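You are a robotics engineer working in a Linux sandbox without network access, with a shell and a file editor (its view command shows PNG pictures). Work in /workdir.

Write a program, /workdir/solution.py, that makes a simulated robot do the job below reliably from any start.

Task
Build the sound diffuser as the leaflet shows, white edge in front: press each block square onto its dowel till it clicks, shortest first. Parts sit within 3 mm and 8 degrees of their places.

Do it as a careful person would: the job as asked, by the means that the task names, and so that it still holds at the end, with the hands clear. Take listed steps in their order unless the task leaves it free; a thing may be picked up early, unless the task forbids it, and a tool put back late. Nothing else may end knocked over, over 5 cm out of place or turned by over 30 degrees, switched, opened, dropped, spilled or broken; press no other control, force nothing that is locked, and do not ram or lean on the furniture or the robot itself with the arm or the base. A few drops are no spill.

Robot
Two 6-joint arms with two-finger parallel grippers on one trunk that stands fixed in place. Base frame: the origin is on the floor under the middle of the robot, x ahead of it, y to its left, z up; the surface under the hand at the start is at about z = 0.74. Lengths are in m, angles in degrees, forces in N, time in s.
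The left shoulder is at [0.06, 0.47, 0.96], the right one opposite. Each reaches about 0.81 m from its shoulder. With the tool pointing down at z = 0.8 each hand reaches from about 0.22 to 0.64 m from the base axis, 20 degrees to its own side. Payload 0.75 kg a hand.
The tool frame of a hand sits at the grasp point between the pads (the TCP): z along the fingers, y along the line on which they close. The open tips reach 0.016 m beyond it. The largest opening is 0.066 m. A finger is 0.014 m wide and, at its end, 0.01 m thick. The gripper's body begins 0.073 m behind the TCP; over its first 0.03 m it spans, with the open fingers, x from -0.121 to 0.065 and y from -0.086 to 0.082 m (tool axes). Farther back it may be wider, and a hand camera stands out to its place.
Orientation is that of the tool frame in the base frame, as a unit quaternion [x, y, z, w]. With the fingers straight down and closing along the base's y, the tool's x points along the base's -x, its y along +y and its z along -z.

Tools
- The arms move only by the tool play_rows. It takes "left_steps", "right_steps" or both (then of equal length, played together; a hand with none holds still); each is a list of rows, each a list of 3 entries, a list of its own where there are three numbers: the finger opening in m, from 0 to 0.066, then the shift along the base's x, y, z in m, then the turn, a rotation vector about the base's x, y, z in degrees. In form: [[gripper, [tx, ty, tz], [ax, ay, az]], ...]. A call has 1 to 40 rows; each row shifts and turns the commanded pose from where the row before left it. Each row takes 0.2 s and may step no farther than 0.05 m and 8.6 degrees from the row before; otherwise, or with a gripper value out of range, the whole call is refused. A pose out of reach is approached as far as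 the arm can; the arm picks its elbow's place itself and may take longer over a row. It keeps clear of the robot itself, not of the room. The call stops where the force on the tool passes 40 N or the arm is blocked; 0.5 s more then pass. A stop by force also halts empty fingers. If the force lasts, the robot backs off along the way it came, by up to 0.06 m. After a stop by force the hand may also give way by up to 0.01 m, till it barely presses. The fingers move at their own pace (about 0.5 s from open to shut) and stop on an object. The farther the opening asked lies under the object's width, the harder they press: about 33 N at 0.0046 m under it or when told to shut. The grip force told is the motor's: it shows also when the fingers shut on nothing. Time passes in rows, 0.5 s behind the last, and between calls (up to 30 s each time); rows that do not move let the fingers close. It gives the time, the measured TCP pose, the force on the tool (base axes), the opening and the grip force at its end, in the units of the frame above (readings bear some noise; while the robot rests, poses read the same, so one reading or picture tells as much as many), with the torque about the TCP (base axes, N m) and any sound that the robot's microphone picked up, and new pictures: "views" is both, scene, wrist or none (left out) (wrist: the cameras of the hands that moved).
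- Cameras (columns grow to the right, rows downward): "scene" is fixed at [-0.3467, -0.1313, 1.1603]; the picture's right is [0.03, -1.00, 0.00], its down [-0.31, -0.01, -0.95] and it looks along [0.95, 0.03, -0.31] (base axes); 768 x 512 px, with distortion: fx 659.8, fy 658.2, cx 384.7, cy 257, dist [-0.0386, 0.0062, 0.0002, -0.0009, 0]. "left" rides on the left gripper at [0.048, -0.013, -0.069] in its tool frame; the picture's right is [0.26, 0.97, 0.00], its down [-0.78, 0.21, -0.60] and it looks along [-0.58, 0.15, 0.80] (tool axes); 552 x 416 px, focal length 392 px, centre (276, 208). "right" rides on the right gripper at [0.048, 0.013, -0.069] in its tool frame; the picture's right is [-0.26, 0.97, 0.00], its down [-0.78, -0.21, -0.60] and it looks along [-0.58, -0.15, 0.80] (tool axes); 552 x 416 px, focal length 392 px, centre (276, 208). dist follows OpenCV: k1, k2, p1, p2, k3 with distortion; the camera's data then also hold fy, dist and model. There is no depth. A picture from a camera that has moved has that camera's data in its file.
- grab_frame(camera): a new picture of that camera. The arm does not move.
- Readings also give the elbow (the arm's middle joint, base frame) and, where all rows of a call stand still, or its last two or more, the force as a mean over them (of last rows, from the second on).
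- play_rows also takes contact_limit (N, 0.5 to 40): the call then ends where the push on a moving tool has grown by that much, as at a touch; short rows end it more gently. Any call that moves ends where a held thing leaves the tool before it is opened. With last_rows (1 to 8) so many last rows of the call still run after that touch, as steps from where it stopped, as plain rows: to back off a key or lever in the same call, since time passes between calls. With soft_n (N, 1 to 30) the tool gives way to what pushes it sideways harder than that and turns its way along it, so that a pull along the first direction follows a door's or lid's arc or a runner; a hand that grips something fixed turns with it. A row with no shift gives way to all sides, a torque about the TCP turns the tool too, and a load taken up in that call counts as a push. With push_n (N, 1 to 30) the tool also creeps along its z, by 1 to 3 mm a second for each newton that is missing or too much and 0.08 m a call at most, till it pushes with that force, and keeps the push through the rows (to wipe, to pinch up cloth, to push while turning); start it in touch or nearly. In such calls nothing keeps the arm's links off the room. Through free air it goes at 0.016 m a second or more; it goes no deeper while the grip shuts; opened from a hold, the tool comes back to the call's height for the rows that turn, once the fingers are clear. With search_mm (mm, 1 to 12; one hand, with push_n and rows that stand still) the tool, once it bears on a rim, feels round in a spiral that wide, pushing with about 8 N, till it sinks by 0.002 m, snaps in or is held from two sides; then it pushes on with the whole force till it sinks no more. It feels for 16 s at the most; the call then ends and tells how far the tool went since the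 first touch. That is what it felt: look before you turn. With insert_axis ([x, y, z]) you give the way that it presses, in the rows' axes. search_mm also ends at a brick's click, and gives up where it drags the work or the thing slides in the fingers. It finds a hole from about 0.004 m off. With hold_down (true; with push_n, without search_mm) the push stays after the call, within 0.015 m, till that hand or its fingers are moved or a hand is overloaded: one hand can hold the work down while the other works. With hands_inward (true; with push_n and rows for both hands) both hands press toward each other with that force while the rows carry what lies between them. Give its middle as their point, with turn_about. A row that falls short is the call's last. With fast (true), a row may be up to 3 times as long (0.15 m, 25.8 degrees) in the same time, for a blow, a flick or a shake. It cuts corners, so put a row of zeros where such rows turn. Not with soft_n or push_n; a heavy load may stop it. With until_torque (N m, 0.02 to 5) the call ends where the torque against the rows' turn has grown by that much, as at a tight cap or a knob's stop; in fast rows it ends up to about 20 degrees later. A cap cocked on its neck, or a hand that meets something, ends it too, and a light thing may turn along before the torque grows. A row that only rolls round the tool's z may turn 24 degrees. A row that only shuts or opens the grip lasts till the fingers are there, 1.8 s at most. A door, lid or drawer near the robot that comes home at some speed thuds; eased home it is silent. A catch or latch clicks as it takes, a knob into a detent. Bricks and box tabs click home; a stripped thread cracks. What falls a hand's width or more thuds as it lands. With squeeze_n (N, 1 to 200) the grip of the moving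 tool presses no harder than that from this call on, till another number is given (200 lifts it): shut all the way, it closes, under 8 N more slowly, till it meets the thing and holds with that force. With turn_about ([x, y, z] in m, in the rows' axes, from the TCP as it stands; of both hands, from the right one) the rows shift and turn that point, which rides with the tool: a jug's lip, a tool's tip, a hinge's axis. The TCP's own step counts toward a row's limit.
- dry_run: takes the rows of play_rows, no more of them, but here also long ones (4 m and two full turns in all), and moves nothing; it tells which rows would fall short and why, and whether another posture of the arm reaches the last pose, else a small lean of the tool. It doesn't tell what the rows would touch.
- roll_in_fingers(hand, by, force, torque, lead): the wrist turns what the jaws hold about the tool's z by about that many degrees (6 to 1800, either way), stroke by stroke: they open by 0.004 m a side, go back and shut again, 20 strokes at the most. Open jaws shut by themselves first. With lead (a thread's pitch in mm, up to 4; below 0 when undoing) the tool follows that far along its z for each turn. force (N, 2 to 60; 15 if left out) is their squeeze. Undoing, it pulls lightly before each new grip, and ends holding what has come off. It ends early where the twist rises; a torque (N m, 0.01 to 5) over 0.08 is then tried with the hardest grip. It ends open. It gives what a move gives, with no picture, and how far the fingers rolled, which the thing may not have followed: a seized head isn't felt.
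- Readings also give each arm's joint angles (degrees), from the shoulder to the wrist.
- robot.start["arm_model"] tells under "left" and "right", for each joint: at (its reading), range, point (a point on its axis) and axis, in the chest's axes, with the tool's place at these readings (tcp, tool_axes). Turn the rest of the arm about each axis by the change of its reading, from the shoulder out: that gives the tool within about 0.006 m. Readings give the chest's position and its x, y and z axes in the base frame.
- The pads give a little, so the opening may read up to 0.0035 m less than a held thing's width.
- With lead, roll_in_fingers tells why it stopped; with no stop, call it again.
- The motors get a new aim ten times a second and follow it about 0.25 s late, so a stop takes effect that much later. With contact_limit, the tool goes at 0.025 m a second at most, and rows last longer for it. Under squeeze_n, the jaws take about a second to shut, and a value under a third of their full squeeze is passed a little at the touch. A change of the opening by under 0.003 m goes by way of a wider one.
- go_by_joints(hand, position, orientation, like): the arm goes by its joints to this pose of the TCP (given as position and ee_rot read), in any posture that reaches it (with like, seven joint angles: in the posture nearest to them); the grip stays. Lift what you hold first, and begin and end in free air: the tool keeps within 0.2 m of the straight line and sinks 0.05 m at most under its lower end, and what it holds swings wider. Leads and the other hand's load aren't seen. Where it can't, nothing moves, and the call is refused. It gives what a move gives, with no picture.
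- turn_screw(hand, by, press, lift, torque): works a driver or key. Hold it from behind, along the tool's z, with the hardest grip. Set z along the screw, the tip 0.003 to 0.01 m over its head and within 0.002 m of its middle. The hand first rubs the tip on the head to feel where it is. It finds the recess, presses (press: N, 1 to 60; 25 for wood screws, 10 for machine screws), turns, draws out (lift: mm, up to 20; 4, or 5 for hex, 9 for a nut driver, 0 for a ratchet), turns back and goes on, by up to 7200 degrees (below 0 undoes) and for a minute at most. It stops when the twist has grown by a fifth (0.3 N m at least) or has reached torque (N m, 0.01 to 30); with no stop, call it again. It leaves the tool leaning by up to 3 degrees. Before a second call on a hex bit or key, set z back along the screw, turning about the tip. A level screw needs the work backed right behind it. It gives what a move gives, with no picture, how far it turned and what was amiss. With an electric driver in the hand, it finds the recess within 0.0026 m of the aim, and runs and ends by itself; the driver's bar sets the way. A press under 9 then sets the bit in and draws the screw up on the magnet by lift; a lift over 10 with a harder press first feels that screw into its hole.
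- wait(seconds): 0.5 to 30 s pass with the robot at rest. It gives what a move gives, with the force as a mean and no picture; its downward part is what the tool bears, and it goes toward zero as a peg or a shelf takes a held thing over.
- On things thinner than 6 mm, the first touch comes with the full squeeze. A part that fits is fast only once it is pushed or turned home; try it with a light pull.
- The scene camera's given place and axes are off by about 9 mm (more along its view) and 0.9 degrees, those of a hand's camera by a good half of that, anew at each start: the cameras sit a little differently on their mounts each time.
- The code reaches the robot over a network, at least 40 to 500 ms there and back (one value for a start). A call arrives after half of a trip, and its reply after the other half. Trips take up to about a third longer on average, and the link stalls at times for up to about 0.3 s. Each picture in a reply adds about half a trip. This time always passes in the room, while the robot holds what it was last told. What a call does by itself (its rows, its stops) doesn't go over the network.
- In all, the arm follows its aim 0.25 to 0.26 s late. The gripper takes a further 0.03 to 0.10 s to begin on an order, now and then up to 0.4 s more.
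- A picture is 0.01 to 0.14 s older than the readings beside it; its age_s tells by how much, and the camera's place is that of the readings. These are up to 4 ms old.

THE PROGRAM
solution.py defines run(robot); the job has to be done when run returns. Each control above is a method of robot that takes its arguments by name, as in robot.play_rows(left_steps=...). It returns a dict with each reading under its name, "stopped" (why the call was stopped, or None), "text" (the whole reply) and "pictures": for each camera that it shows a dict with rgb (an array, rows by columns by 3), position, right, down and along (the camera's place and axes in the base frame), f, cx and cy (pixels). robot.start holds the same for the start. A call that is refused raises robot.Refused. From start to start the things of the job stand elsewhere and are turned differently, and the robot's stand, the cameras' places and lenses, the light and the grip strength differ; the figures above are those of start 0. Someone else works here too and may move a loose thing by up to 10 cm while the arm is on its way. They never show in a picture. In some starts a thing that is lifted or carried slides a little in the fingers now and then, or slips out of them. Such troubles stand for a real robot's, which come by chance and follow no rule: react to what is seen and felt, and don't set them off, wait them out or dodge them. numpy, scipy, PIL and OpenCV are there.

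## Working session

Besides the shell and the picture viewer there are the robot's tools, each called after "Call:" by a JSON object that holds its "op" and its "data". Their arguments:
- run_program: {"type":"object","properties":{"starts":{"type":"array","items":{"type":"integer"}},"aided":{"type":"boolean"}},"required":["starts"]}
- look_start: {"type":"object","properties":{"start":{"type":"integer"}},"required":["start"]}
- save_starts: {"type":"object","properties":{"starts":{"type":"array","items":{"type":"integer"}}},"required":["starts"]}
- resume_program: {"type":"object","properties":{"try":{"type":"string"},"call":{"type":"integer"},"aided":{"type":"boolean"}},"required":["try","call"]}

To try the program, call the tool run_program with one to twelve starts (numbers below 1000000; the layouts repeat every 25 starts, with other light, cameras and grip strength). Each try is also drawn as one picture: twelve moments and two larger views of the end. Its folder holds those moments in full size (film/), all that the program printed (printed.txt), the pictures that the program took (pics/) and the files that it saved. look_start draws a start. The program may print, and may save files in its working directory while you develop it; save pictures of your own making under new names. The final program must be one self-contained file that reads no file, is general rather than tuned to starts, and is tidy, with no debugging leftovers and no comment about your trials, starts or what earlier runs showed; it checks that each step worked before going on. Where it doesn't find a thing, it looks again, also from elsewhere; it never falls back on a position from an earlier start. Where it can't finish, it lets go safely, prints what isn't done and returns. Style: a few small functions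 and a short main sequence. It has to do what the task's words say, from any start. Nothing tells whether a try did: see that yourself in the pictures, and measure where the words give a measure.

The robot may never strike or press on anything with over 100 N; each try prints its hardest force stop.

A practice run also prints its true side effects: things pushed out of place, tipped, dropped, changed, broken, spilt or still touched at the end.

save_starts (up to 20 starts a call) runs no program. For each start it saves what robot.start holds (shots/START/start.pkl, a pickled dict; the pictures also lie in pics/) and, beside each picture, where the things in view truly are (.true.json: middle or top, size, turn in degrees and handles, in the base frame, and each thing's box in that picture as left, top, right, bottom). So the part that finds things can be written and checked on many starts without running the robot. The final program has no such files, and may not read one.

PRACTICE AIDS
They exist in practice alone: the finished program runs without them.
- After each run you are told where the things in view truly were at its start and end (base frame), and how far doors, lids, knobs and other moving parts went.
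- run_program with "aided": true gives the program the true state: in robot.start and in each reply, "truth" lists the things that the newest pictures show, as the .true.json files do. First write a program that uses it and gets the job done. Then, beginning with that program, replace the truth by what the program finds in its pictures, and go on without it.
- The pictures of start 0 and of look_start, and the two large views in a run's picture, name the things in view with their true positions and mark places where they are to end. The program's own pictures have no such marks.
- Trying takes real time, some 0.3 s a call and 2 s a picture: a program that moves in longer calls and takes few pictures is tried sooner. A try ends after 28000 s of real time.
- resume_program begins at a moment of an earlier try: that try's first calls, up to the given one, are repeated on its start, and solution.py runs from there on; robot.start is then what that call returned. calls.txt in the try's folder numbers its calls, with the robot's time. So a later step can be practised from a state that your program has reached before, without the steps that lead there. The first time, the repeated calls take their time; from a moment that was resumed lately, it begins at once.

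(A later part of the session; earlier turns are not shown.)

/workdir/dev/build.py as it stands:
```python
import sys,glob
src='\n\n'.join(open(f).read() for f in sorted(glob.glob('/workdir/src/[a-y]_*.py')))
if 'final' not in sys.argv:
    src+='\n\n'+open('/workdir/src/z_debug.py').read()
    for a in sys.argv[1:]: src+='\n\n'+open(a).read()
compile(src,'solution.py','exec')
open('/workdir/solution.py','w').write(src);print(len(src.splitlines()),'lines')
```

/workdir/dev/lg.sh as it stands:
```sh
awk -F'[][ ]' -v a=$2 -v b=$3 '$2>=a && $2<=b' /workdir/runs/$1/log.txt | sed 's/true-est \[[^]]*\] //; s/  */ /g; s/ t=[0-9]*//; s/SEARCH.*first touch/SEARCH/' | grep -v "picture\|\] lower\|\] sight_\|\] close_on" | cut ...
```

View /workdir/v/a.jpg

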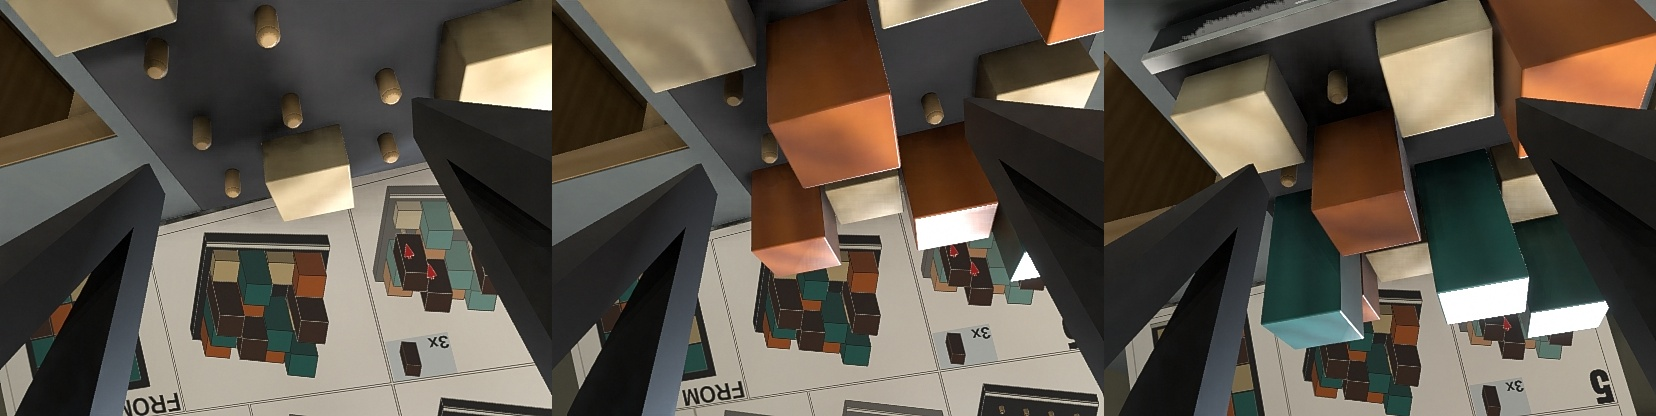

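```bash
cd /workdir/runs; cat 030_start206/pics/$(ls 030_start206/pics | grep right.json | sed -n 3p); echo; for s in 206 219 212; do echo == $s; python - <<E
import json,glob,os
out=[]
for f in sorted(glob.glob('030_start$s/pics/*_*.json')):
    if 'true' in f or 'scene' in f: continue
    d=json.load(open(f));p=d.get('position') or d.get('camera',{}).get('position')
    n=os.path.basename(f).split('_');out.append(f"{int(n[0])}{n[1][0]}:{p[2]*100:.0f}")
print(' '.join(out))
E
done
```

```text
{"position": [0.5547, -0.3642, 0.9587], "right": [-0.9085, 0.3922, 0.144], "down": [0.3121, 0.4078, 0.8581], "along": [0.2779, 0.8245, -0.4929], "f": 391.5, "cx": 276.0, "cy": 208.0, "age_s": 0.045}
== 206
0l:105 0r:114 3r:97 4r:96 6r:97 8r:98 9r:95 11r:95 12r:106 14r:105 16r:106 18r:106 22l:96 23l:95 25l:96 27l:95 28l:91 31l:92 36r:90 37r:100 43r:87 53r:97 55r:106 56r:106 60r:90 61r:101 66r:87 81r:86 94r:91 95r:101 100r:88 114r:88 128r:91 129r:101 134r:88 148r:89 160r:92 161r:101 166r:89 180r:89 194r:90 195r:102 198r:88 209r:88 219r:84 224r:84 238r:90 239r:102 242r:89 253r:90 272r:91 273r:102 276r:89 287r:91 299r:91 300r:102 303r:90 314r:92 329r:91 330r:103 332r:91 340r:94 350r:90 360r:88 371r:90 372r:102 375r:91 383r:96 394r:91 401r:91 409r:90 414r:90 419r:90 433r:90 434r:102 436r:91 443r:98 467r:91 468r:101 470r:90 478r:96 496r:93 497r:102 498r:92 504r:98 529r:93 530r:101 531r:91 537r:100 560r:89 566l:103 567l:92 574l:91 581r:93 582r:105 583r:94 589r:102 610r:98
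== 219
0l:106 0r:112 3r:97 4r:96 6r:97 8r:97 9r:95 11r:96 12r:106 14r:106 18l:96 19l:96 21l:96 23l:95 24l:92 26l:93 30r:90 32r:101 38r:87 53r:87 67r:91 68r:101 73r:88 88r:88 101r:93 102r:101 106r:90 120r:89 134r:91 135r:101 140r:88 154r:88 165r:90 166r:102 169r:88 180r:90 196r:90 197r:102 201r:88 212r:91 227r:91 229r:102 232r:90 243r:92 256r:91 257r:102 261r:90 271r:92 281r:88 286r:90 287r:103 289r:90 298r:95 309r:90 317r:89 323r:90 324r:103 326r:90 335r:96 350r:90 352r:102 354r:90 361r:98 381r:89 386r:90 387r:101 389r:91 398r:95 416r:93 417r:100 419r:92 425r:98 428r:97 429r:106 430r:106 431r:93 433r:102 434r:92 440r:98 463r:93 464r:102 465r:92 471r:101 497r:89 503r:89 509r:89 525l:103 526l:93 532l:91 538r:92 539r:105 540r:93 547r:102 568r:98
== 212
0l:107 0r:103 3r:98 4r:97 6r:97 8r:97 9r:95 11r:96 12r:106 14r:106 16r:106 18r:106 20r:100 22r:101 24r:104 26r:106 28r:106 30r:98 32r:102 34r:106 36r:106 38r:102 40r:106 42r:106 44r:100 48l:97 49l:96 50l:96 51l:96 53l:92 54l:93 58r:90 59r:101 63r:87 77r:86 90r:90 91r:101 96r:87 109r:87 121r:92 133r:90 134r:99 138r:87 141r:91 144r:97 145r:105 146r:106 149r:90 150r:100 154r:87 168r:87 182r:87 183r:101 187r:89 201r:89 212r:90 213r:101 217r:88 227r:89 232r:87 240r:85 247r:90 248r:100 251r:88 261r:89 271r:85 277l:100 280l:89 294l:87 304r:90 305r:101 309r:89 319r:91 333l:100 337l:89 350l:87 359r:90 360r:101 364r:89 374r:92 387l:102 389l:92 401l:89 410r:90 411r:103 413r:90 422r:94 442l:102 444l:91 457l:89 467r:90 468r:103 470r:90 478r:95 489r:90 505l:102 507l:91 519l:90 529r:90 530r:103 532r:90 539r:98 561l:102 563l:91 576l:89 586r:90 587r:103 589r:90 597r:96 615l:103 616l:94 627l:92 636r:92 637r:104 638r:91 644r:100 667l:104 668l:93 679l:92 689r:90 690r:104 691r:91 698r:103 725l:103 726l:92 732l:91 741r:91 743r:104 744r:92 750r:101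 773r:97
```

```bash
cd /workdir/runs; python - <<'E'
import cv2,numpy as np
a=[cv2.imread(f'030_start206/pics/{n}_right.png') for n in ('037','043','066')]
b=[cv2.imread(f'030_start219/pics/{n}_right.png') for n in ('419','425','430')]
c=[cv2.imread(f'030_start212/pics/{n}_right.png') for n in ('134','138','146')]
cv2.imwrite('/workdir/v/a.jpg',cv2.resize(np.vstack([np.hstack(r) for r in (a,b,c)]),None,fx=.8,fy=.8,interpolation=cv2.INTER_AREA))
E
sed -n 30,46p 030_start206/calls.txt | tr '\n' ' '
```

```text
30 160.9 s play_rows 31 162.7 s play_rows 32 164.1 s play_rows 33 165.2 s play_rows 34 166.6 s play_rows 35 168.7 s play_rows 36 174.6 s play_rows 37 179.7 s play_rows 38 192.3 s play_rows 39 203.0 s play_rows 40 204.9 s play_rows 41 210.8 s play_rows 42 216.9 s play_rows 43 218.1 s play_rows 44 219.2 s play_rows 45 221.0 s play_rows 46 224.1 s play_rows 
```

View /workdir/v/a.jpg

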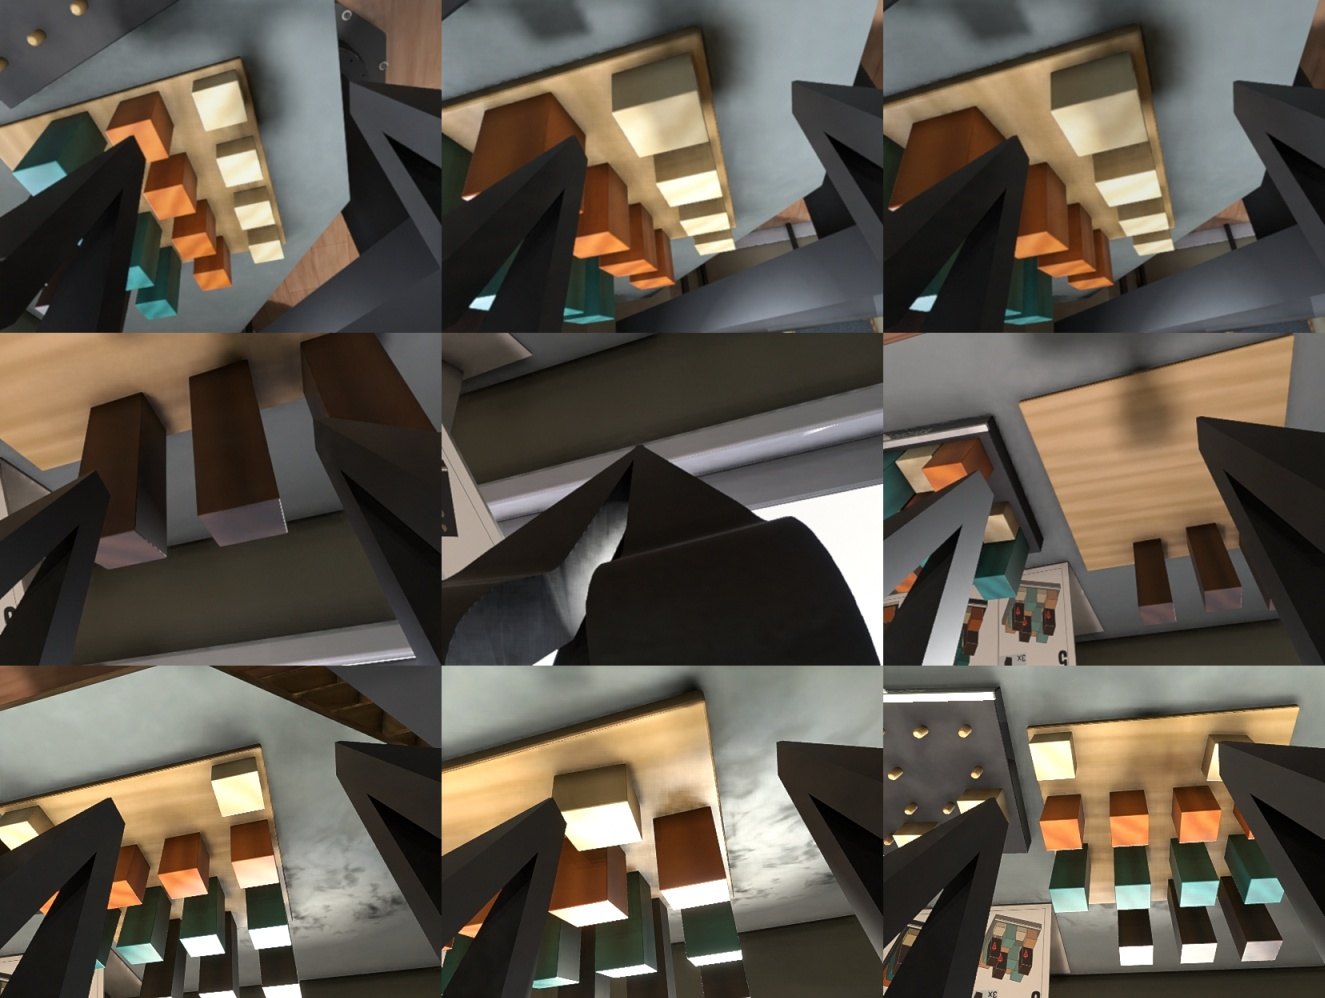

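```bash
cd /workdir; cp solution.py final_v5.py; rm -rf src_v5; cp -r src src_v5; python dev/build.py
```

```text
1561 lines
```

Call:
{"op": "run_program", "data": {"starts": [206,231,300,303,305,307,308,310,311,313,314,317]}}

```text
start 206: the program ran to its end; ended at 1081 s after 535 calls; force stops 0; side effects: none; picture: runs/031_start206/film.png
truly, at the start (base frame, m): diffuser base middle [0.611, -0.168, 0.761], turned -34.0 degrees; low block middle [0.341, 0.071, 0.774], turned -47.0 degrees; short block middle [0.29, 0.023, 0.761], turned -47.0 degrees; tall block middle [0.391, 0.118, 0.786], turned -47.0 degrees; short block middle [0.338, -0.027, 0.761], turned -47.0 degrees; long block middle [0.441, 0.165, 0.799], turned -47.0 degrees; low block middle [0.388, 0.02, 0.774], turned -47.0 degrees; long block middle [0.488, 0.115, 0.799], turned -47.0 degrees; short block middle [0.385, -0.077, 0.761], turned -47.0 degrees; tall block middle [0.438, 0.068, 0.786], turned -47.0 degrees; long block middle [0.536, 0.065, 0.799], turned -47.0 degrees; tall block middle [0.485, 0.017, 0.786], turned -47.0 degrees; tall block middle [0.533, -0.033, 0.786], turned -47.0 degrees; low block middle [0.435, -0.03, 0.774], turned -47.0 degrees; short block middle [0.432, -0.127, 0.761], turned -47.0 degrees; low block middle [0.482, -0.08, 0.774], turned -47.0 degrees
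truly, at the end (base frame, m): diffuser base middle [0.612, -0.168, 0.761], turned -34.0 degrees; low block middle [0.695, -0.151, 0.793], turned -33.0 degrees; short block middle [0.562, -0.207, 0.781], turned -123.0 degrees; tall block middle [0.595, -0.229, 0.806], turned -34.0 degrees; short block middle [0.629, -0.251, 0.781], turned -34.0 degrees; long block middle [0.651, -0.218, 0.818], turned -34.0 degrees; low block middle [0.629, -0.107, 0.793], turned -34.0 degrees; long block middle [0.551, -0.151, 0.818], turned -34.0 degrees; short block middle [0.573, -0.118, 0.781], turned -34.0 degrees; tall block middle [0.607, -0.14, 0.806], turned -34.0 degrees; long block middle [0.64, -0.162, 0.818], turned -33.0 degrees; tall block middle [0.673, -0.185, 0.806], turned -34.0 degrees; tall block middle [0.595, -0.085, 0.806], turned -34.0 degrees; low block middle [0.529, -0.185, 0.793], turned -34.0 degrees; short block middle [0.662, -0.129, 0.781], turned -124.0 degrees; low block middle [0.618, -0.196, 0.793], turned -33.0 degrees
Trouble: the right hand has come down on something
15 of 15 blocks are pressed on.

start 231: the program ran to its end; ended at 1085 s after 534 calls; force stops 0; side effects: none; picture: runs/031_start231/film.png
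truly, at the start (base frame, m): diffuser base middle [0.611, -0.168, 0.761], turned -34.0 degrees; low block middle [0.341, 0.071, 0.774], turned -47.0 degrees; short block middle [0.29, 0.023, 0.761], turned -47.0 degrees; tall block middle [0.391, 0.118, 0.786], turned -47.0 degrees; short block middle [0.338, -0.027, 0.761], turned -47.0 degrees; long block middle [0.441, 0.165, 0.799], turned -47.0 degrees; low block middle [0.388, 0.02, 0.774], turned -47.0 degrees; long block middle [0.488, 0.115, 0.799], turned -47.0 degrees; short block middle [0.385, -0.077, 0.761], turned -47.0 degrees; tall block middle [0.438, 0.068, 0.786], turned -47.0 degrees; long block middle [0.536, 0.065, 0.799], turned -47.0 degrees; tall block middle [0.485, 0.017, 0.786], turned -47.0 degrees; tall block middle [0.533, -0.033, 0.786], turned -47.0 degrees; low block middle [0.435, -0.03, 0.774], turned -47.0 degrees; short block middle [0.432, -0.127, 0.761], turned -47.0 degrees; low block middle [0.482, -0.08, 0.774], turned -47.0 degrees
truly, at the end (base frame, m): diffuser base middle [0.562, -0.218, 0.761], turned -32.0 degrees; low block middle [0.479, -0.236, 0.793], turned -32.0 degrees; short block middle [0.513, -0.258, 0.781], turned -122.0 degrees; tall block middle [0.546, -0.279, 0.806], turned -32.0 degrees; short block middle [0.58, -0.301, 0.781], turned -33.0 degrees; long block middle [0.5, -0.203, 0.818], turned -32.0 degrees; low block middle [0.568, -0.245, 0.793], turned -33.0 degrees; long block middle [0.602, -0.267, 0.818], turned -33.0 degrees; short block middle [0.522, -0.169, 0.781], turned -33.0 degrees; tall block middle [0.555, -0.19, 0.806], turned -33.0 degrees; long block middle [0.589, -0.212, 0.818], turned -32.0 degrees; tall block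 middle [0.543, -0.135, 0.806], turned -32.0 degrees; tall block middle [0.623, -0.233, 0.806], turned -32.0 degrees; low block middle [0.577, -0.156, 0.793], turned -33.0 degrees; short block middle [0.611, -0.178, 0.781], turned -32.0 degrees; low block middle [0.644, -0.199, 0.793], turned -32.0 degrees
Trouble: the base is not where it was
15 of 15 blocks are pressed on.

start 300: the program ran to its end; ended at 928 s after 520 calls; force stops 0; side effects: none; picture: runs/031_start300/film.png
truly, at the start (base frame, m): diffuser base middle [0.588, -0.196, 0.761], turned -36.0 degrees; low block middle [0.346, 0.076, 0.774], turned -47.0 degrees; short block middle [0.296, 0.029, 0.761], turned -47.0 degrees; tall block middle [0.396, 0.124, 0.786], turned -47.0 degrees; short block middle [0.343, -0.021, 0.761], turned -47.0 degrees; long block middle [0.446, 0.171, 0.799], turned -47.0 degrees; low block middle [0.393, 0.026, 0.774], turned -47.0 degrees; long block middle [0.494, 0.121, 0.799], turned -47.0 degrees; short block middle [0.39, -0.071, 0.761], turned -47.0 degrees; tall block middle [0.443, 0.073, 0.786], turned -47.0 degrees; long block middle [0.541, 0.07, 0.799], turned -47.0 degrees; tall block middle [0.491, 0.023, 0.786], turned -47.0 degrees; tall block middle [0.538, -0.027, 0.786], turned -47.0 degrees; low block middle [0.44, -0.024, 0.774], turned -47.0 degrees; short block middle [0.437, -0.122, 0.761], turned -47.0 degrees; low block middle [0.488, -0.074, 0.774], turned -47.0 degrees
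truly, at the end (base frame, m): diffuser base middle [0.588, -0.196, 0.761], turned -36.0 degrees; low block middle [0.504, -0.209, 0.793], turned -36.0 degrees; short block middle [0.537, -0.233, 0.781], turned -126.0 degrees; tall block middle [0.569, -0.256, 0.806], turned -36.0 degrees; short block middle [0.602, -0.28, 0.781], turned -36.0 degrees; long block middle [0.528, -0.177, 0.818], turned -36.0 degrees; low block middle [0.593, -0.224, 0.793], turned -36.0 degrees; long block middle [0.616, -0.192, 0.818], turned -36.0 degrees; short block middle [0.551, -0.145, 0.781], turned -36.0 degrees; tall block middle [0.584, -0.168, 0.806], turned -36.0 degrees; long block middle [0.625, -0.248, 0.818], turned -36.0 degrees; tall block middle [0.575, -0.112, 0.806], turned -36.0 degrees; tall block middle [0.649, -0.215, 0.806], turned -36.0 degrees; low block middle [0.607, -0.136, 0.793], turned -36.0 degrees; short block middle [0.64, -0.159, 0.781], turned -36.0 degrees; low block middle [0.672, -0.183, 0.793], turned -36.0 degrees
15 of 15 blocks are pressed on.

start 303: the program ran to its end; ended at 1028 s after 593 calls; force stops 0; side effects: none; picture: runs/031_start303/film.png
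truly, at the start (base frame, m): diffuser base middle [0.588, -0.136, 0.761], turned -51.0 degrees; low block middle [0.35, 0.149, 0.774], turned -46.0 degrees; short block middle [0.301, 0.101, 0.761], turned -46.0 degrees; tall block middle [0.4, 0.197, 0.786], turned -46.0 degrees; short block middle [0.349, 0.051, 0.761], turned -46.0 degrees; long block middle [0.449, 0.245, 0.799], turned -46.0 degrees; low block middle [0.398, 0.099, 0.774], turned -46.0 degrees; long block middle [0.497, 0.195, 0.799], turned -46.0 degrees; short block middle [0.397, 0.002, 0.761], turned -46.0 degrees; tall block middle [0.448, 0.147, 0.786], turned -46.0 degrees; long block middle [0.546, 0.146, 0.799], turned -46.0 degrees; tall block middle [0.496, 0.098, 0.786], turned -46.0 degrees; tall block middle [0.544, 0.048, 0.786], turned -46.0 degrees; low block middle [0.447, 0.05, 0.774], turned -46.0 degrees; short block middle [0.445, -0.048, 0.761], turned -46.0 degrees; low block middle [0.495, 0.0, 0.774], turned -46.0 degrees
truly, at the end (base frame, m): diffuser base middle [0.587, -0.136, 0.761], turned -50.0 degrees; low block middle [0.621, -0.083, 0.793], turned -50.0 degrees; short block middle [0.528, -0.159, 0.781], turned -140.0 degrees; tall block middle [0.554, -0.19, 0.806], turned -141.0 degrees; short block middle [0.646, -0.114, 0.781], turned -50.0 degrees; long block middle [0.534, -0.103, 0.818], turned -51.0 degrees; low block middle [0.503, -0.129, 0.793], turned -51.0 degrees; long block middle [0.61, -0.195, 0.818], turned -51.0 degrees; short block middle [0.58, -0.221, 0.781], turned -51.0 degrees; tall block middle [0.59, -0.108, 0.806], turned -141.0 degrees; long block middle [0.616, -0.139, 0.818], turned -50.0 degrees; tall block middle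 [0.641, -0.17, 0.806], turned -50.0 degrees; tall block middle [0.595, -0.052, 0.806], turned -50.0 degrees; low block middle [0.585, -0.165, 0.793], turned -51.0 degrees; short block middle [0.564, -0.077, 0.781], turned -50.0 degrees; low block middle [0.672, -0.144, 0.793], turned -51.0 degrees
15 of 15 blocks are pressed on.

start 305: the program ran to its end; ended at 1319 s after 739 calls; force stops 0; side effects: none; picture: runs/031_start305/film.png
truly, at the start (base frame, m): diffuser base middle [0.549, -0.02, 0.761], turned -41.0 degrees; low block middle [0.302, 0.236, 0.774], turned -45.0 degrees; short block middle [0.253, 0.187, 0.761], turned -45.0 degrees; tall block middle [0.351, 0.285, 0.786], turned -45.0 degrees; short block middle [0.302, 0.139, 0.761], turned -45.0 degrees; long block middle [0.4, 0.334, 0.799], turned -45.0 degrees; low block middle [0.351, 0.187, 0.774], turned -45.0 degrees; long block middle [0.448, 0.285, 0.799], turned -45.0 degrees; short block middle [0.351, 0.09, 0.761], turned -45.0 degrees; tall block middle [0.4, 0.236, 0.786], turned -45.0 degrees; long block middle [0.497, 0.236, 0.799], turned -45.0 degrees; tall block middle [0.448, 0.187, 0.786], turned -45.0 degrees; tall block middle [0.497, 0.139, 0.786], turned -45.0 degrees; low block middle [0.4, 0.139, 0.774], turned -45.0 degrees; short block middle [0.4, 0.041, 0.761], turned -45.0 degrees; low block middle [0.448, 0.09, 0.774], turned -45.0 degrees
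truly, at the end (base frame, m): diffuser base middle [0.534, -0.039, 0.761], turned -44.0 degrees; low block middle [0.449, -0.04, 0.793], turned -134.0 degrees; short block middle [0.477, -0.068, 0.781], turned -134.0 degrees; tall block middle [0.591, -0.067, 0.806], turned -134.0 degrees; short block middle [0.535, -0.124, 0.781], turned -44.0 degrees; long block middle [0.477, -0.011, 0.818], turned -45.0 degrees; low block middle [0.534, -0.067, 0.793], turned -135.0 degrees; long block middle [0.563, -0.095, 0.818], turned -45.0 degrees; short block middle [0.505, 0.017, 0.781], turned -44.0 degrees; tall block middle [0.533, -0.011, 0.806], turned -135.0 degrees; long block middle [0.562, -0.039, 0.818], turned -45.0 degrees; tall block middle [0.506, -0.096, 0.806], turned -134.0 degrees; tall block middle [0.533, 0.046, 0.806], turned -44.0 degrees; low block middle [0.561, 0.018, 0.793], turned -44.0 degrees; short block middle [0.59, -0.01, 0.781], turned -45.0 degrees; low block middle [0.619, -0.038, 0.793], turned -44.0 degrees
Trouble: a short block is not where it was
15 of 15 blocks are pressed on.

start 307: the program ran to its end; ended at 1093 s after 603 calls; force stops 0; side effects: none; picture: runs/031_start307/film.png
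truly, at the start (base frame, m): diffuser base middle [0.554, -0.149, 0.761], turned -49.0 degrees; low block middle [0.337, 0.13, 0.774], turned -45.0 degrees; short block middle [0.289, 0.081, 0.761], turned -45.0 degrees; tall block middle [0.386, 0.179, 0.786], turned -45.0 degrees; short block middle [0.337, 0.033, 0.761], turned -45.0 degrees; long block middle [0.435, 0.228, 0.799], turned -45.0 degrees; low block middle [0.386, 0.081, 0.774], turned -45.0 degrees; long block middle [0.484, 0.179, 0.799], turned -45.0 degrees; short block middle [0.386, -0.016, 0.761], turned -45.0 degrees; tall block middle [0.435, 0.13, 0.786], turned -45.0 degrees; long block middle [0.532, 0.13, 0.799], turned -45.0 degrees; tall block middle [0.484, 0.081, 0.786], turned -45.0 degrees; tall block middle [0.532, 0.033, 0.786], turned -45.0 degrees; low block middle [0.435, 0.033, 0.774], turned -45.0 degrees; short block middle [0.431, -0.057, 0.761], turned 71.0 degrees; low block middle [0.484, -0.016, 0.774], turned -45.0 degrees
truly, at the end (base frame, m): diffuser base middle [0.553, -0.148, 0.761], turned -49.0 degrees; low block middle [0.469, -0.143, 0.793], turned -50.0 degrees; short block middle [0.529, -0.09, 0.781], turned -49.0 degrees; tall block middle [0.521, -0.203, 0.806], turned -140.0 degrees; short block middle [0.612, -0.124, 0.781], turned -49.0 degrees; long block middle [0.499, -0.116, 0.818], turned -49.0 degrees; low block middle [0.551, -0.177, 0.793], turned -49.0 degrees; long block middle [0.578, -0.207, 0.818], turned -50.0 degrees; short block middle [0.495, -0.173, 0.781], turned -139.0 degrees; tall block middle [0.555, -0.12, 0.806], turned -139.0 degrees; long block middle [0.582, -0.15, 0.818], turned -50.0 degrees; tall block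 middle [0.608, -0.181, 0.806], turned -49.0 degrees; tall block middle [0.559, -0.064, 0.806], turned -49.0 degrees; low block middle [0.586, -0.094, 0.793], turned -50.0 degrees; short block middle [0.548, -0.233, 0.781], turned 41.0 degrees; low block middle [0.638, -0.154, 0.793], turned -49.0 degrees
15 of 15 blocks are pressed on.

start 308: the program ran to its end; ended at 1405 s after 771 calls; force stops 0; side effects: none; picture: runs/031_start308/film.png
truly, at the start (base frame, m): diffuser base middle [0.634, -0.081, 0.761], turned -33.0 degrees; low block middle [0.375, 0.17, 0.774], turned -44.0 degrees; short block middle [0.327, 0.121, 0.761], turned -44.0 degrees; tall block middle [0.423, 0.22, 0.786], turned -44.0 degrees; short block middle [0.376, 0.073, 0.761], turned -44.0 degrees; long block middle [0.472, 0.269, 0.799], turned -44.0 degrees; low block middle [0.424, 0.122, 0.774], turned -44.0 degrees; long block middle [0.521, 0.221, 0.799], turned -44.0 degrees; short block middle [0.425, 0.024, 0.761], turned -44.0 degrees; tall block middle [0.473, 0.171, 0.786], turned -44.0 degrees; long block middle [0.57, 0.172, 0.799], turned -44.0 degrees; tall block middle [0.522, 0.123, 0.786], turned -44.0 degrees; tall block middle [0.571, 0.075, 0.786], turned -44.0 degrees; low block middle [0.474, 0.074, 0.774], turned -44.0 degrees; short block middle [0.475, -0.024, 0.761], turned -44.0 degrees; low block middle [0.523, 0.025, 0.774], turned -44.0 degrees
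truly, at the end (base frame, m): diffuser base middle [0.613, -0.117, 0.761], turned -51.0 degrees; low block middle [0.528, -0.108, 0.793], turned -141.0 degrees; short block middle [0.591, -0.058, 0.781], turned -51.0 degrees; tall block middle [0.622, -0.033, 0.806], turned -141.0 degrees; short block middle [0.672, -0.095, 0.781], turned -51.0 degrees; long block middle [0.56, -0.083, 0.818], turned -52.0 degrees; low block middle [0.61, -0.145, 0.793], turned -52.0 degrees; long block middle [0.635, -0.176, 0.818], turned -51.0 degrees; short block middle [0.553, -0.139, 0.781], turned -51.0 degrees; tall block middle [0.579, -0.17, 0.806], turned -142.0 degrees; long block middle [0.641, -0.12, 0.818], turned -52.0 degrees; tall block middle [0.666, -0.151, 0.806], turned -141.0 degrees; tall block middle [0.616, -0.089, 0.806], turned -51.0 degrees; low block middle [0.697, -0.126, 0.793], turned -51.0 degrees; short block middle [0.604, -0.201, 0.781], turned -52.0 degrees; low block middle [0.647, -0.064, 0.793], turned -51.0 degrees
Trouble: no short block can be brought to its dowel
Trouble: no short block can be brought to its dowel
15 of 15 blocks are pressed on.

start 310: the program ran to its end; ended at 1064 s after 572 calls; force stops 0; side effects: none; picture: runs/031_start310/film.png
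truly, at the start (base frame, m): diffuser base middle [0.555, -0.228, 0.761], turned -47.0 degrees; low block middle [0.337, 0.059, 0.774], turned -45.0 degrees; tall block middle [0.386, 0.108, 0.786], turned -45.0 degrees; short block middle [0.337, -0.038, 0.761], turned -45.0 degrees; long block middle [0.435, 0.157, 0.799], turned -45.0 degrees; low block middle [0.386, 0.011, 0.774], turned -45.0 degrees; long block middle [0.484, 0.108, 0.799], turned -45.0 degrees; short block middle [0.386, -0.087, 0.761], turned -45.0 degrees; tall block middle [0.435, 0.059, 0.786], turned -45.0 degrees; long block middle [0.532, 0.059, 0.799], turned -45.0 degrees; tall block middle [0.484, 0.011, 0.786], turned -45.0 degrees; tall block middle [0.532, -0.038, 0.786], turned -45.0 degrees; low block middle [0.435, -0.038, 0.774], turned -45.0 degrees; short block middle [0.435, -0.136, 0.761], turned -45.0 degrees; low block middle [0.484, -0.087, 0.774], turned -45.0 degrees; block board middle [0.435, 0.011, 0.744], turned -45.0 degrees
truly, at the end (base frame, m): diffuser base middle [0.555, -0.228, 0.761], turned -47.0 degrees; low block middle [0.585, -0.172, 0.793], turned -47.0 degrees; short block middle [0.498, -0.255, 0.781], turned -137.0 degrees; tall block middle [0.558, -0.143, 0.806], turned -47.0 degrees; short block middle [0.553, -0.313, 0.781], turned -47.0 degrees; long block middle [0.499, -0.198, 0.818], turned -47.0 degrees; low block middle [0.47, -0.226, 0.793], turned -47.0 degrees; long block middle [0.582, -0.286, 0.818], turned -47.0 degrees; short block middle [0.529, -0.171, 0.781], turned -47.0 degrees; tall block middle [0.556, -0.2, 0.806], turned -47.0 degrees; long block middle [0.583, -0.229, 0.818], turned -47.0 degrees; tall block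 middle [0.611, -0.258, 0.806], turned -47.0 degrees; tall block middle [0.525, -0.284, 0.806], turned 43.0 degrees; low block middle [0.554, -0.256, 0.793], turned -47.0 degrees; short block middle [0.612, -0.202, 0.781], turned -47.0 degrees; low block middle [0.64, -0.231, 0.793], turned -46.0 degrees
Trouble: a low block is not where it was
Trouble: the block is not in the fingers
15 of 15 blocks are pressed on.

start 311: the program ran to its end; ended at 1080 s after 552 calls; force stops 0; side effects: none; picture: runs/031_start311/film.png
truly, at the start (base frame, m): diffuser base middle [0.602, -0.192, 0.761], turned -48.0 degrees; low block middle [0.337, 0.059, 0.774], turned -45.0 degrees; short block middle [0.288, 0.011, 0.761], turned -45.0 degrees; tall block middle [0.386, 0.108, 0.786], turned -45.0 degrees; short block middle [0.337, -0.038, 0.761], turned -45.0 degrees; long block middle [0.435, 0.157, 0.799], turned -45.0 degrees; low block middle [0.386, 0.011, 0.774], turned -45.0 degrees; long block middle [0.484, 0.108, 0.799], turned -45.0 degrees; short block middle [0.386, -0.087, 0.761], turned -45.0 degrees; tall block middle [0.435, 0.059, 0.786], turned -45.0 degrees; long block middle [0.532, 0.059, 0.799], turned -45.0 degrees; tall block middle [0.484, 0.011, 0.786], turned -45.0 degrees; tall block middle [0.532, -0.038, 0.786], turned -45.0 degrees; low block middle [0.435, -0.038, 0.774], turned -45.0 degrees; short block middle [0.435, -0.136, 0.761], turned -45.0 degrees; low block middle [0.484, -0.087, 0.774], turned -45.0 degrees
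truly, at the end (base frame, m): diffuser base middle [0.599, -0.194, 0.761], turned -48.0 degrees; low block middle [0.684, -0.198, 0.793], turned -48.0 degrees; short block middle [0.542, -0.22, 0.781], turned -138.0 degrees; tall block middle [0.569, -0.249, 0.806], turned -48.0 degrees; short block middle [0.596, -0.279, 0.781], turned -48.0 degrees; long block middle [0.544, -0.163, 0.818], turned -48.0 degrees; low block middle [0.515, -0.19, 0.793], turned -48.0 degrees; long block middle [0.628, -0.196, 0.818], turned -47.0 degrees; short block middle [0.574, -0.136, 0.781], turned -47.0 degrees; tall block middle [0.601, -0.166, 0.806], turned -48.0 degrees; long block middle [0.625, -0.252, 0.818], turned -47.0 degrees; tall block middle [0.655, -0.225, 0.806], turned -48.0 degrees; tall block middle [0.603, -0.109, 0.806], turned -48.0 degrees; low block middle [0.598, -0.223, 0.793], turned -48.0 degrees; short block middle [0.657, -0.169, 0.781], turned -138.0 degrees; low block middle [0.63, -0.139, 0.793], turned -48.0 degrees
Trouble: the block is not in the fingers
15 of 15 blocks are pressed on.

start 313: the program ran to its end; ended at 1259 s after 721 calls; force stops 0; side effects: none; picture: runs/031_start313/film.png
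truly, at the start (base frame, m): diffuser base middle [0.573, -0.083, 0.761], turned -51.0 degrees; low block middle [0.337, 0.201, 0.774], turned -45.0 degrees; short block middle [0.289, 0.152, 0.761], turned -45.0 degrees; tall block middle [0.386, 0.25, 0.786], turned -45.0 degrees; short block middle [0.337, 0.103, 0.761], turned -45.0 degrees; long block middle [0.435, 0.298, 0.799], turned -45.0 degrees; low block middle [0.386, 0.152, 0.774], turned -45.0 degrees; long block middle [0.484, 0.25, 0.799], turned -45.0 degrees; short block middle [0.386, 0.054, 0.761], turned -45.0 degrees; tall block middle [0.435, 0.201, 0.786], turned -45.0 degrees; long block middle [0.532, 0.201, 0.799], turned -45.0 degrees; tall block middle [0.484, 0.152, 0.786], turned -45.0 degrees; tall block middle [0.532, 0.103, 0.786], turned -45.0 degrees; low block middle [0.435, 0.103, 0.774], turned -45.0 degrees; short block middle [0.435, 0.006, 0.761], turned -45.0 degrees; low block middle [0.484, 0.054, 0.774], turned -45.0 degrees
truly, at the end (base frame, m): diffuser base middle [0.574, -0.083, 0.761], turned -51.0 degrees; low block middle [0.49, -0.074, 0.793], turned -141.0 degrees; short block middle [0.515, -0.105, 0.781], turned -51.0 degrees; tall block middle [0.628, -0.117, 0.806], turned -141.0 degrees; short block middle [0.565, -0.167, 0.781], turned -51.0 degrees; long block middle [0.521, -0.049, 0.818], turned -50.0 degrees; low block middle [0.571, -0.111, 0.793], turned -141.0 degrees; long block middle [0.596, -0.142, 0.818], turned -52.0 degrees; short block middle [0.633, -0.061, 0.781], turned -51.0 degrees; tall block middle [0.577, -0.055, 0.806], turned -141.0 degrees; long block middle [0.602, -0.086, 0.818], turned -52.0 degrees; tall block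 middle [0.54, -0.136, 0.806], turned -141.0 degrees; tall block middle [0.583, 0.001, 0.806], turned -51.0 degrees; low block middle [0.608, -0.03, 0.793], turned -51.0 degrees; short block middle [0.552, -0.024, 0.781], turned -51.0 degrees; low block middle [0.659, -0.092, 0.793], turned -51.0 degrees
15 of 15 blocks are pressed on.

start 314: the program ran to its end; ended at 1366 s after 734 calls; force stops 0; side effects: none; picture: runs/031_start314/film.png
truly, at the start (base frame, m): diffuser base middle [0.54, -0.032, 0.761], turned -35.0 degrees; low block middle [0.302, 0.236, 0.774], turned -45.0 degrees; short block middle [0.253, 0.187, 0.761], turned -45.0 degrees; tall block middle [0.351, 0.285, 0.786], turned -45.0 degrees; short block middle [0.302, 0.139, 0.761], turned -45.0 degrees; long block middle [0.4, 0.334, 0.799], turned -45.0 degrees; low block middle [0.351, 0.187, 0.774], turned -45.0 degrees; long block middle [0.448, 0.285, 0.799], turned -45.0 degrees; short block middle [0.351, 0.09, 0.761], turned -45.0 degrees; tall block middle [0.4, 0.236, 0.786], turned -45.0 degrees; long block middle [0.497, 0.236, 0.799], turned -45.0 degrees; tall block middle [0.448, 0.187, 0.786], turned -45.0 degrees; tall block middle [0.497, 0.139, 0.786], turned -45.0 degrees; low block middle [0.4, 0.139, 0.774], turned -45.0 degrees; short block middle [0.412, 0.04, 0.761], turned 134.0 degrees; low block middle [0.448, 0.09, 0.774], turned -45.0 degrees
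truly, at the end (base frame, m): diffuser base middle [0.541, -0.031, 0.761], turned -35.0 degrees; low block middle [0.458, -0.046, 0.793], turned -125.0 degrees; short block middle [0.49, -0.069, 0.781], turned 55.0 degrees; tall block middle [0.602, -0.049, 0.806], turned -125.0 degrees; short block middle [0.556, -0.115, 0.781], turned -35.0 degrees; long block middle [0.48, -0.014, 0.818], turned -35.0 degrees; low block middle [0.546, -0.059, 0.793], turned -125.0 degrees; long block middle [0.579, -0.082, 0.818], turned -35.0 degrees; short block middle [0.592, 0.006, 0.781], turned -35.0 degrees; tall block middle [0.536, -0.004, 0.806], turned -125.0 degrees; long block middle [0.569, -0.027, 0.818], turned -35.0 degrees; tall block middle [0.523, -0.092, 0.806], turned -125.0 degrees; tall block middle [0.526, 0.052, 0.806], turned -35.0 degrees; low block middle [0.625, -0.017, 0.793], turned -35.0 degrees; short block middle [0.503, 0.019, 0.781], turned 145.0 degrees; low block middle [0.559, 0.029, 0.793], turned -35.0 degrees
15 of 15 blocks are pressed on.

start 317: the program ran to its end; ended at 919 s after 526 calls; force stops 0; side effects: none; picture: runs/031_start317/film.png
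truly, at the start (base frame, m): diffuser base middle [0.622, -0.188, 0.761], turned -56.0 degrees; low block middle [0.337, 0.059, 0.774], turned -45.0 degrees; short block middle [0.288, 0.011, 0.761], turned -45.0 degrees; tall block middle [0.386, 0.108, 0.786], turned -45.0 degrees; short block middle [0.337, -0.038, 0.761], turned -45.0 degrees; long block middle [0.435, 0.157, 0.799], turned -45.0 degrees; low block middle [0.386, 0.011, 0.774], turned -45.0 degrees; long block middle [0.484, 0.108, 0.799], turned -45.0 degrees; short block middle [0.386, -0.087, 0.761], turned -45.0 degrees; tall block middle [0.435, 0.059, 0.786], turned -45.0 degrees; long block middle [0.532, 0.059, 0.799], turned -45.0 degrees; tall block middle [0.484, 0.011, 0.786], turned -45.0 degrees; tall block middle [0.532, -0.038, 0.786], turned -45.0 degrees; low block middle [0.435, -0.038, 0.774], turned -45.0 degrees; short block middle [0.435, -0.136, 0.761], turned -45.0 degrees; low block middle [0.484, -0.087, 0.774], turned -45.0 degrees
truly, at the end (base frame, m): diffuser base middle [0.623, -0.188, 0.761], turned -55.0 degrees; low block middle [0.706, -0.203, 0.793], turned -55.0 degrees; tall block middle [0.638, -0.105, 0.806], turned -56.0 degrees; short block middle [0.562, -0.206, 0.781], turned -145.0 degrees; long block middle [0.572, -0.15, 0.818], turned -55.0 degrees; low block middle [0.539, -0.173, 0.793], turned -55.0 degrees; long block middle [0.641, -0.249, 0.818], turned -55.0 degrees; short block middle [0.605, -0.127, 0.781], turned -55.0 degrees; tall block middle [0.585, -0.239, 0.806], turned -56.0 degrees; long block middle [0.651, -0.193, 0.818], turned -56.0 degrees; tall block middle [0.628, -0.16, 0.806], turned -55.0 degrees; tall block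 middle [0.673, -0.226, 0.806], turned -55.0 degrees; low block middle [0.618, -0.216, 0.793], turned -55.0 degrees; short block middle [0.608, -0.272, 0.781], turned -55.0 degrees; low block middle [0.661, -0.137, 0.793], turned -55.0 degrees
15 of 15 blocks are pressed on.
```

```bash
cd /workdir; grep -c "pop" runs/031_start*/log.txt | tr '\n' ' ' | sed 's/runs.031_start//g;s/.log.txt//g'; echo; for f in runs/031_start*/log.txt; do echo -n "$(grep -c back_off $f)/$(grep -c SEARCH $f) "; done; echo; python - <<'E'
import pickle,numpy as np
np.set_printoptions(precision=1,suppress=True,linewidth=200)
C=pickle.load(open('/workdir/runs/031_start206/log.pkl','rb'))['calls']
for i,c in enumerate(C[36:66],37):
    if c['stack'] and c['stack'][-1] in('pick','close_on','let_go'): print(i,c['stack'][-1],c['tool'][:3,3]*1000,np.array(c['force']),np.array(c['torque'])*10,np.degrees(c['angles']))
E
grep -n "pick \|MISHAP" runs/031_start206/log.txt | head -4 | cut -c1-150; sh dev/lg.sh 031_start231 0 600 | grep -B8 -A12 MISHAP | cut -c1-120
```

```text
206:0 231:0 300:0 303:0 305:0 307:0 308:0 310:0 311:1 313:1 314:0 317:0 
6/1 3/0 2/1 2/1 3/2 4/0 3/1 1/1 4/3 8/1 5/1 7/1 
46 pick [ 445.2 -143.2  869.3] [1.3 1.  2.6] [-1.   0.6 -0.1] [  26.3   42.9   69.7   42.    82.3 -111.9]
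47 pick [ 442.8 -143.3  852.3] [1.5 0.6 2.2] [-1.1  0.4  0.2] [  26.3   44.2   70.9   42.5   80.7 -113.9]
48 pick [ 443.  -142.9  834.8] [0.5 0.3 1.6] [-1.1  0.9  0.3] [  26.4   46.    71.1   42.8   79.2 -115.3]
49 pick [ 441.3 -143.5  817.6] [2.9 0.8 2.1] [-1.   0.8  0.6] [  26.4   47.5   71.9   43.1   77.5 -116.9]
50 close_on [ 441.1 -143.5  797.9] [-6.9 -3.2  3.2] [-0.7  0.7  0.3] [  26.4   50.    71.4   43.2   76.4 -118.1]
51 close_on [ 443.4 -143.2  783.9] [-6.6 -3.7  3. ] [-0.7  0.9  0.4] [  26.4   51.5   71.1   43.2   74.9 -119.1]
52 close_on [ 443.3 -141.5  774.5] [-4.2 -2.   2.8] [-0.6 -0.4 -0.3] [  26.5   52.6   71.1   43.8   73.7 -119.6]
53 close_on [ 443.4 -141.   774.3] [-2.1 -0.7  0.9] [ 0.5 -0.1 -0.7] [  26.5   52.6   71.1   44.    73.6 -119.9]
47:[22 t=138]  pick right short (439.7 -138.6 749.0 y132.1 t0.0) lean 36 roll 105
53:[33 t=163]      MISHAP the right hand has come down on something
68:[40 t=203]  pick right short (439.1 -139.2 749.0 y132.5 t0.0) lean 40 roll 106
98:[69 t=260]  pick right short (392.1 -88.1 749.0 y42.3 t0.0) lean 16 roll -8
[16] -> fit q 0.68 n 1389 (450.1 14.1 739.2 y-46.9 t0.3)
[16] residuals [0.6 0.6 0.5 1.2 0.5 0.5]
[16] -> (449.2 13.3 739.1 y-46.9 t0.0) errors [-1.2 0.1 -0.7 4.2 -2.7 0.4]
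[20] -> fit q 0.31 n 554 (611.8 -178.2 740.4 y-33.7 t0.7)
[20] -> fit q 0.64 n 535 (618.0 -168.4 739.8 y-33.3 t0.2)
[20] -> (618.0 -168.4 739.8 y-33.3 t0.2)
[23] -> fit q 0.15 n 541 (614.4 -168.1 741.6 y-35.5 t0.6)
[23] -> fit q 0.21 n 827 (667.6 -72.1 728.6 y-32.0 t1.4)
[23] MISHAP the base is not where it was
[23] let_go 
[25] find_base 
[26] -> fit q 0.37 n 643 (752.0 -40.0 737.1 y-46.5 t2.7)
[26] -> fit q 0.30 n 505 (777.8 -12.4 734.5 y45.2 t4.7)
[27] -> fit q 0.24 n 413 (694.6 328.6 746.6 y-45.1 t0.3)
[27] -> fit q 0.28 n 389 (654.3 370.9 744.6 y44.2 t1.3)
[28] -> fit q 0.87 n 493 (566.4 -229.7 738.8 y-32.4 t0.3)
[29] -> fit q 0.76 n 626 (564.8 -230.1 739.9 y-32.5 t0.4)
[29] -> (564.8 -230.1 739.9 y-32.5 t0.4)
[29] survey 
[31] -> missing {} tray (442.9 10.7 740.0 y-46.9 t0.0)
[33] -> fit q 0.81 n 509 (565.8 -230.4 740.1 y-32.3 t0.2)
```

```bash
cd /workdir; python - <<'E'
import pickle,numpy as np,glob
np.set_printoptions(precision=1,suppress=True,linewidth=200)
C=pickle.load(open('/workdir/runs/031_start206/log.pkl','rb'))['calls']
for i,c in enumerate(C[24:36],25):
    print(i,c['stack'][-1],c['tool'][:3,3]*1000,np.array(c['force']),np.array(c['torque'])*10,np.degrees(c['angles']))
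# upward force in free-air steps, over all recent runs
F=[]
for f in glob.glob('/workdir/runs/03[1]_*/log.pkl')+glob.glob('/workdir/runs/029_*/log.pkl'):
    for c in pickle.load(open(f,'rb'))['calls']:
        if c['stack'] and c['stack'][-1] in('pick','close_on','sight_block','sight_base','press_home') and not c['o'].get('search_mm'): F.append((c['force'][2],c['stack'][-1],f[14:26]))
F.sort(reverse=True);print(len(F),F[:8])
E
for s in 311 313; do sh dev/lg.sh 031_start$s 0 900 | grep -B7 -A9 "pop" | cut -c1-130; echo ==; done
```

```text
25 sight_block [ 456.8 -176.4  853. ] [-2.1  0.4  2. ] [-0.9  0.6 -0.3] [  28.1   38.4   75.    25.8   74.1 -107.3]
26 sight_block [ 458.5 -175.8  839.6] [1.2 0.3 1.7] [-0.9  0.4 -0.1] [  28.1   39.5   75.8   26.2   71.7 -108.9]
27 sight_block [ 457.5 -176.5  820.3] [-0.5 -0.3  2.2] [-0.2  0.5  0.4] [  27.9   41.3   76.6   26.9   69.7 -109.7]
28 pick [ 444.1 -140.5  870.7] [0.9 0.8 2.2] [-0.5  0.8  0.1] [  27.8   41.4   70.5   38.7   80.1 -109.6]
29 pick [ 441.7 -142.5  853.4] [0.5 0.7 1.2] [-0.8  0.4  0.3] [  27.6   42.5   72.2   39.2   78.3 -111.8]
30 pick [ 441.8 -142.5  834.9] [1.5 1.3 2.3] [-0.7  0.7  0.2] [  27.6   44.4   72.6   39.7   76.6 -113.1]
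31 close_on [ 443.2 -142.7  798.8] [0.8 1.7 1.6] [-0.6  0.5  0. ] [  27.5   48.3   72.8   40.3   73.3 -115.9]
32 close_on [ 442.8 -143.3  783.8] [ 1.4 -0.1  2.5] [-0.8  0.5  0.2] [  27.5   49.8   72.9   40.5   71.9 -116.5]
33 close_on [ 443.8 -140.5  781.3] [-7.8 -6.1 10.1] [ 1.8 -3.6 -1. ] [  27.6   50.3   72.6   41.    71.4 -117.6]
34 let_go [ 445.  -140.4  779.9] [-5.4 -4.7  7. ] [ 2.3 -2.6 -0.6] [  27.6   50.5   72.4   41.    71.2 -117.6]
35 let_go [ 442.9 -140.   821.8] [-0.6 -0.5 -3.8] [ 0.6 -0.8  0. ] [  27.8   45.9   72.2   39.7   75.3 -113.8]
36 sight_base [ 563.5 -207.9  900.3] [-11.8  -5.9  -1.4] [ 0.5 -0.3  0.9] [ 28.   51.9  37.6   2.5  92.  -24.4]
5911 [(10.1, 'close_on', '031_start206'), (9.0, 'close_on', '031_start314'), (7.9, 'close_on', '031_start311'), (7.8, 'close_on', '031_start311'), (7.6, 'close_on', '031_start310'), (7.5, 'close_on', '031_start231'), (7.2, 'close_on', '029_start121'), (6.7, 'close_on', '031_start231')]
[159] est [-0.2 0.5 1.4] [0.3 0.1 0.1] F [-1.9 -3.8 4.6]
[160] est [-0.2 0.5 0.3] [ 0.1 -0.3 0.1] F [ -3.6 -12.1 11.8]
[161] est [-0.1 0.6 0.3] [ 0.1 -0.4 0.1] F [-2.9 -4.7 19.2]
[162] est [-0.1 0.7 0.1] [ 0.1 -0.4 0.1] F [-4.1 -9.2 23.8]
[163] -> fit q 0.95 n 212 (540.5 -207.1 767.3 y-46.6 t1.1)
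[163] -> held changed [ 0. -0. -0.] [ 0. -0. -0.]
[163] back_off 
[164] HEARD pop STOPPED None
[164] est [ 0.4 -1.3 8.2] [-0.7 -0.1 0.1] F [-0.4 -2.4 -4.5]
[165] est [ 0.5 -1.4 4.9] [-0.2 0.1 0.3] F [-0.6 -2.1 3.1]
[166] HEARD snap STOPPED None
[166] est [ 0.2 -1.7 0.5] [-0.4 0. 0. ] F [-2.5 -8.1 7. ]
[166] release 
[171] -> fit q 0.92 n 654 (596.7 -183.2 739.7 y-46.4 t0.3)
[171] -> (596.7 -183.2 739.7 y-46.4 t0.3)
[171] pick right low (326.4 66.7 749.0 y46.5 t0.0) lean 36 roll -22
[175] -> (328.6 66.1 748.0 y46.0 t0.0)
==
[428] est [ 0.3 -0. 15.9] [-0. -0.6 -0.4] F [2.3 0. 2.5]
[429] est [-0.3 0.1 11.4] [-0.1 -0.4 -0.2] F [ 1.4 -0.1 2.4]
[430] est [-0.1 0.6 4.3] [ 0.2 -0.3 -0. ] F [-8.3 1.7 0.8]
[431] est [0.2 0.4 1.3] [ 0. -0.3 0.1] F [-9.9 2.2 1.7]
[432] HEARD snap STOPPED None
[432] est [1.6 0.1 0.1] [ 0.1 -0.4 0.2] F [-16.5 2.9 6.7]
[432] release 
[434] HEARD pop STOPPED None
[435] mend 
[437] -> fit q 0.85 n 1174 (573.7 -76.6 740.5 y-50.3 t0.2)
[437] -> (573.7 -76.6 740.5 y-50.3 t0.2)
[439] tip [ 625.8 -108.3 854.2] F [-1.2 -2.3 1.2]
[440] tip [ 627.4 -109.9 848.5] F [1.6 1.7 2.1]
[441] tip [ 627.5 -110.2 843.4] F [1.7 1. 2. ]
[442] HEARD snap STOPPED None
[442] tip [ 629.2 -109.5 843. ] F [-3.6 -2.4 7.2]
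[442] back_off 
==
```

```bash
cd /workdir; python dev/build.py final; md5sum solution.py final_v5.py
```

```text
1460 lines
55b7c95e8097cbeba990ae1df3e71407  solution.py
55b7c95e8097cbeba990ae1df3e71407  final_v5.py
```

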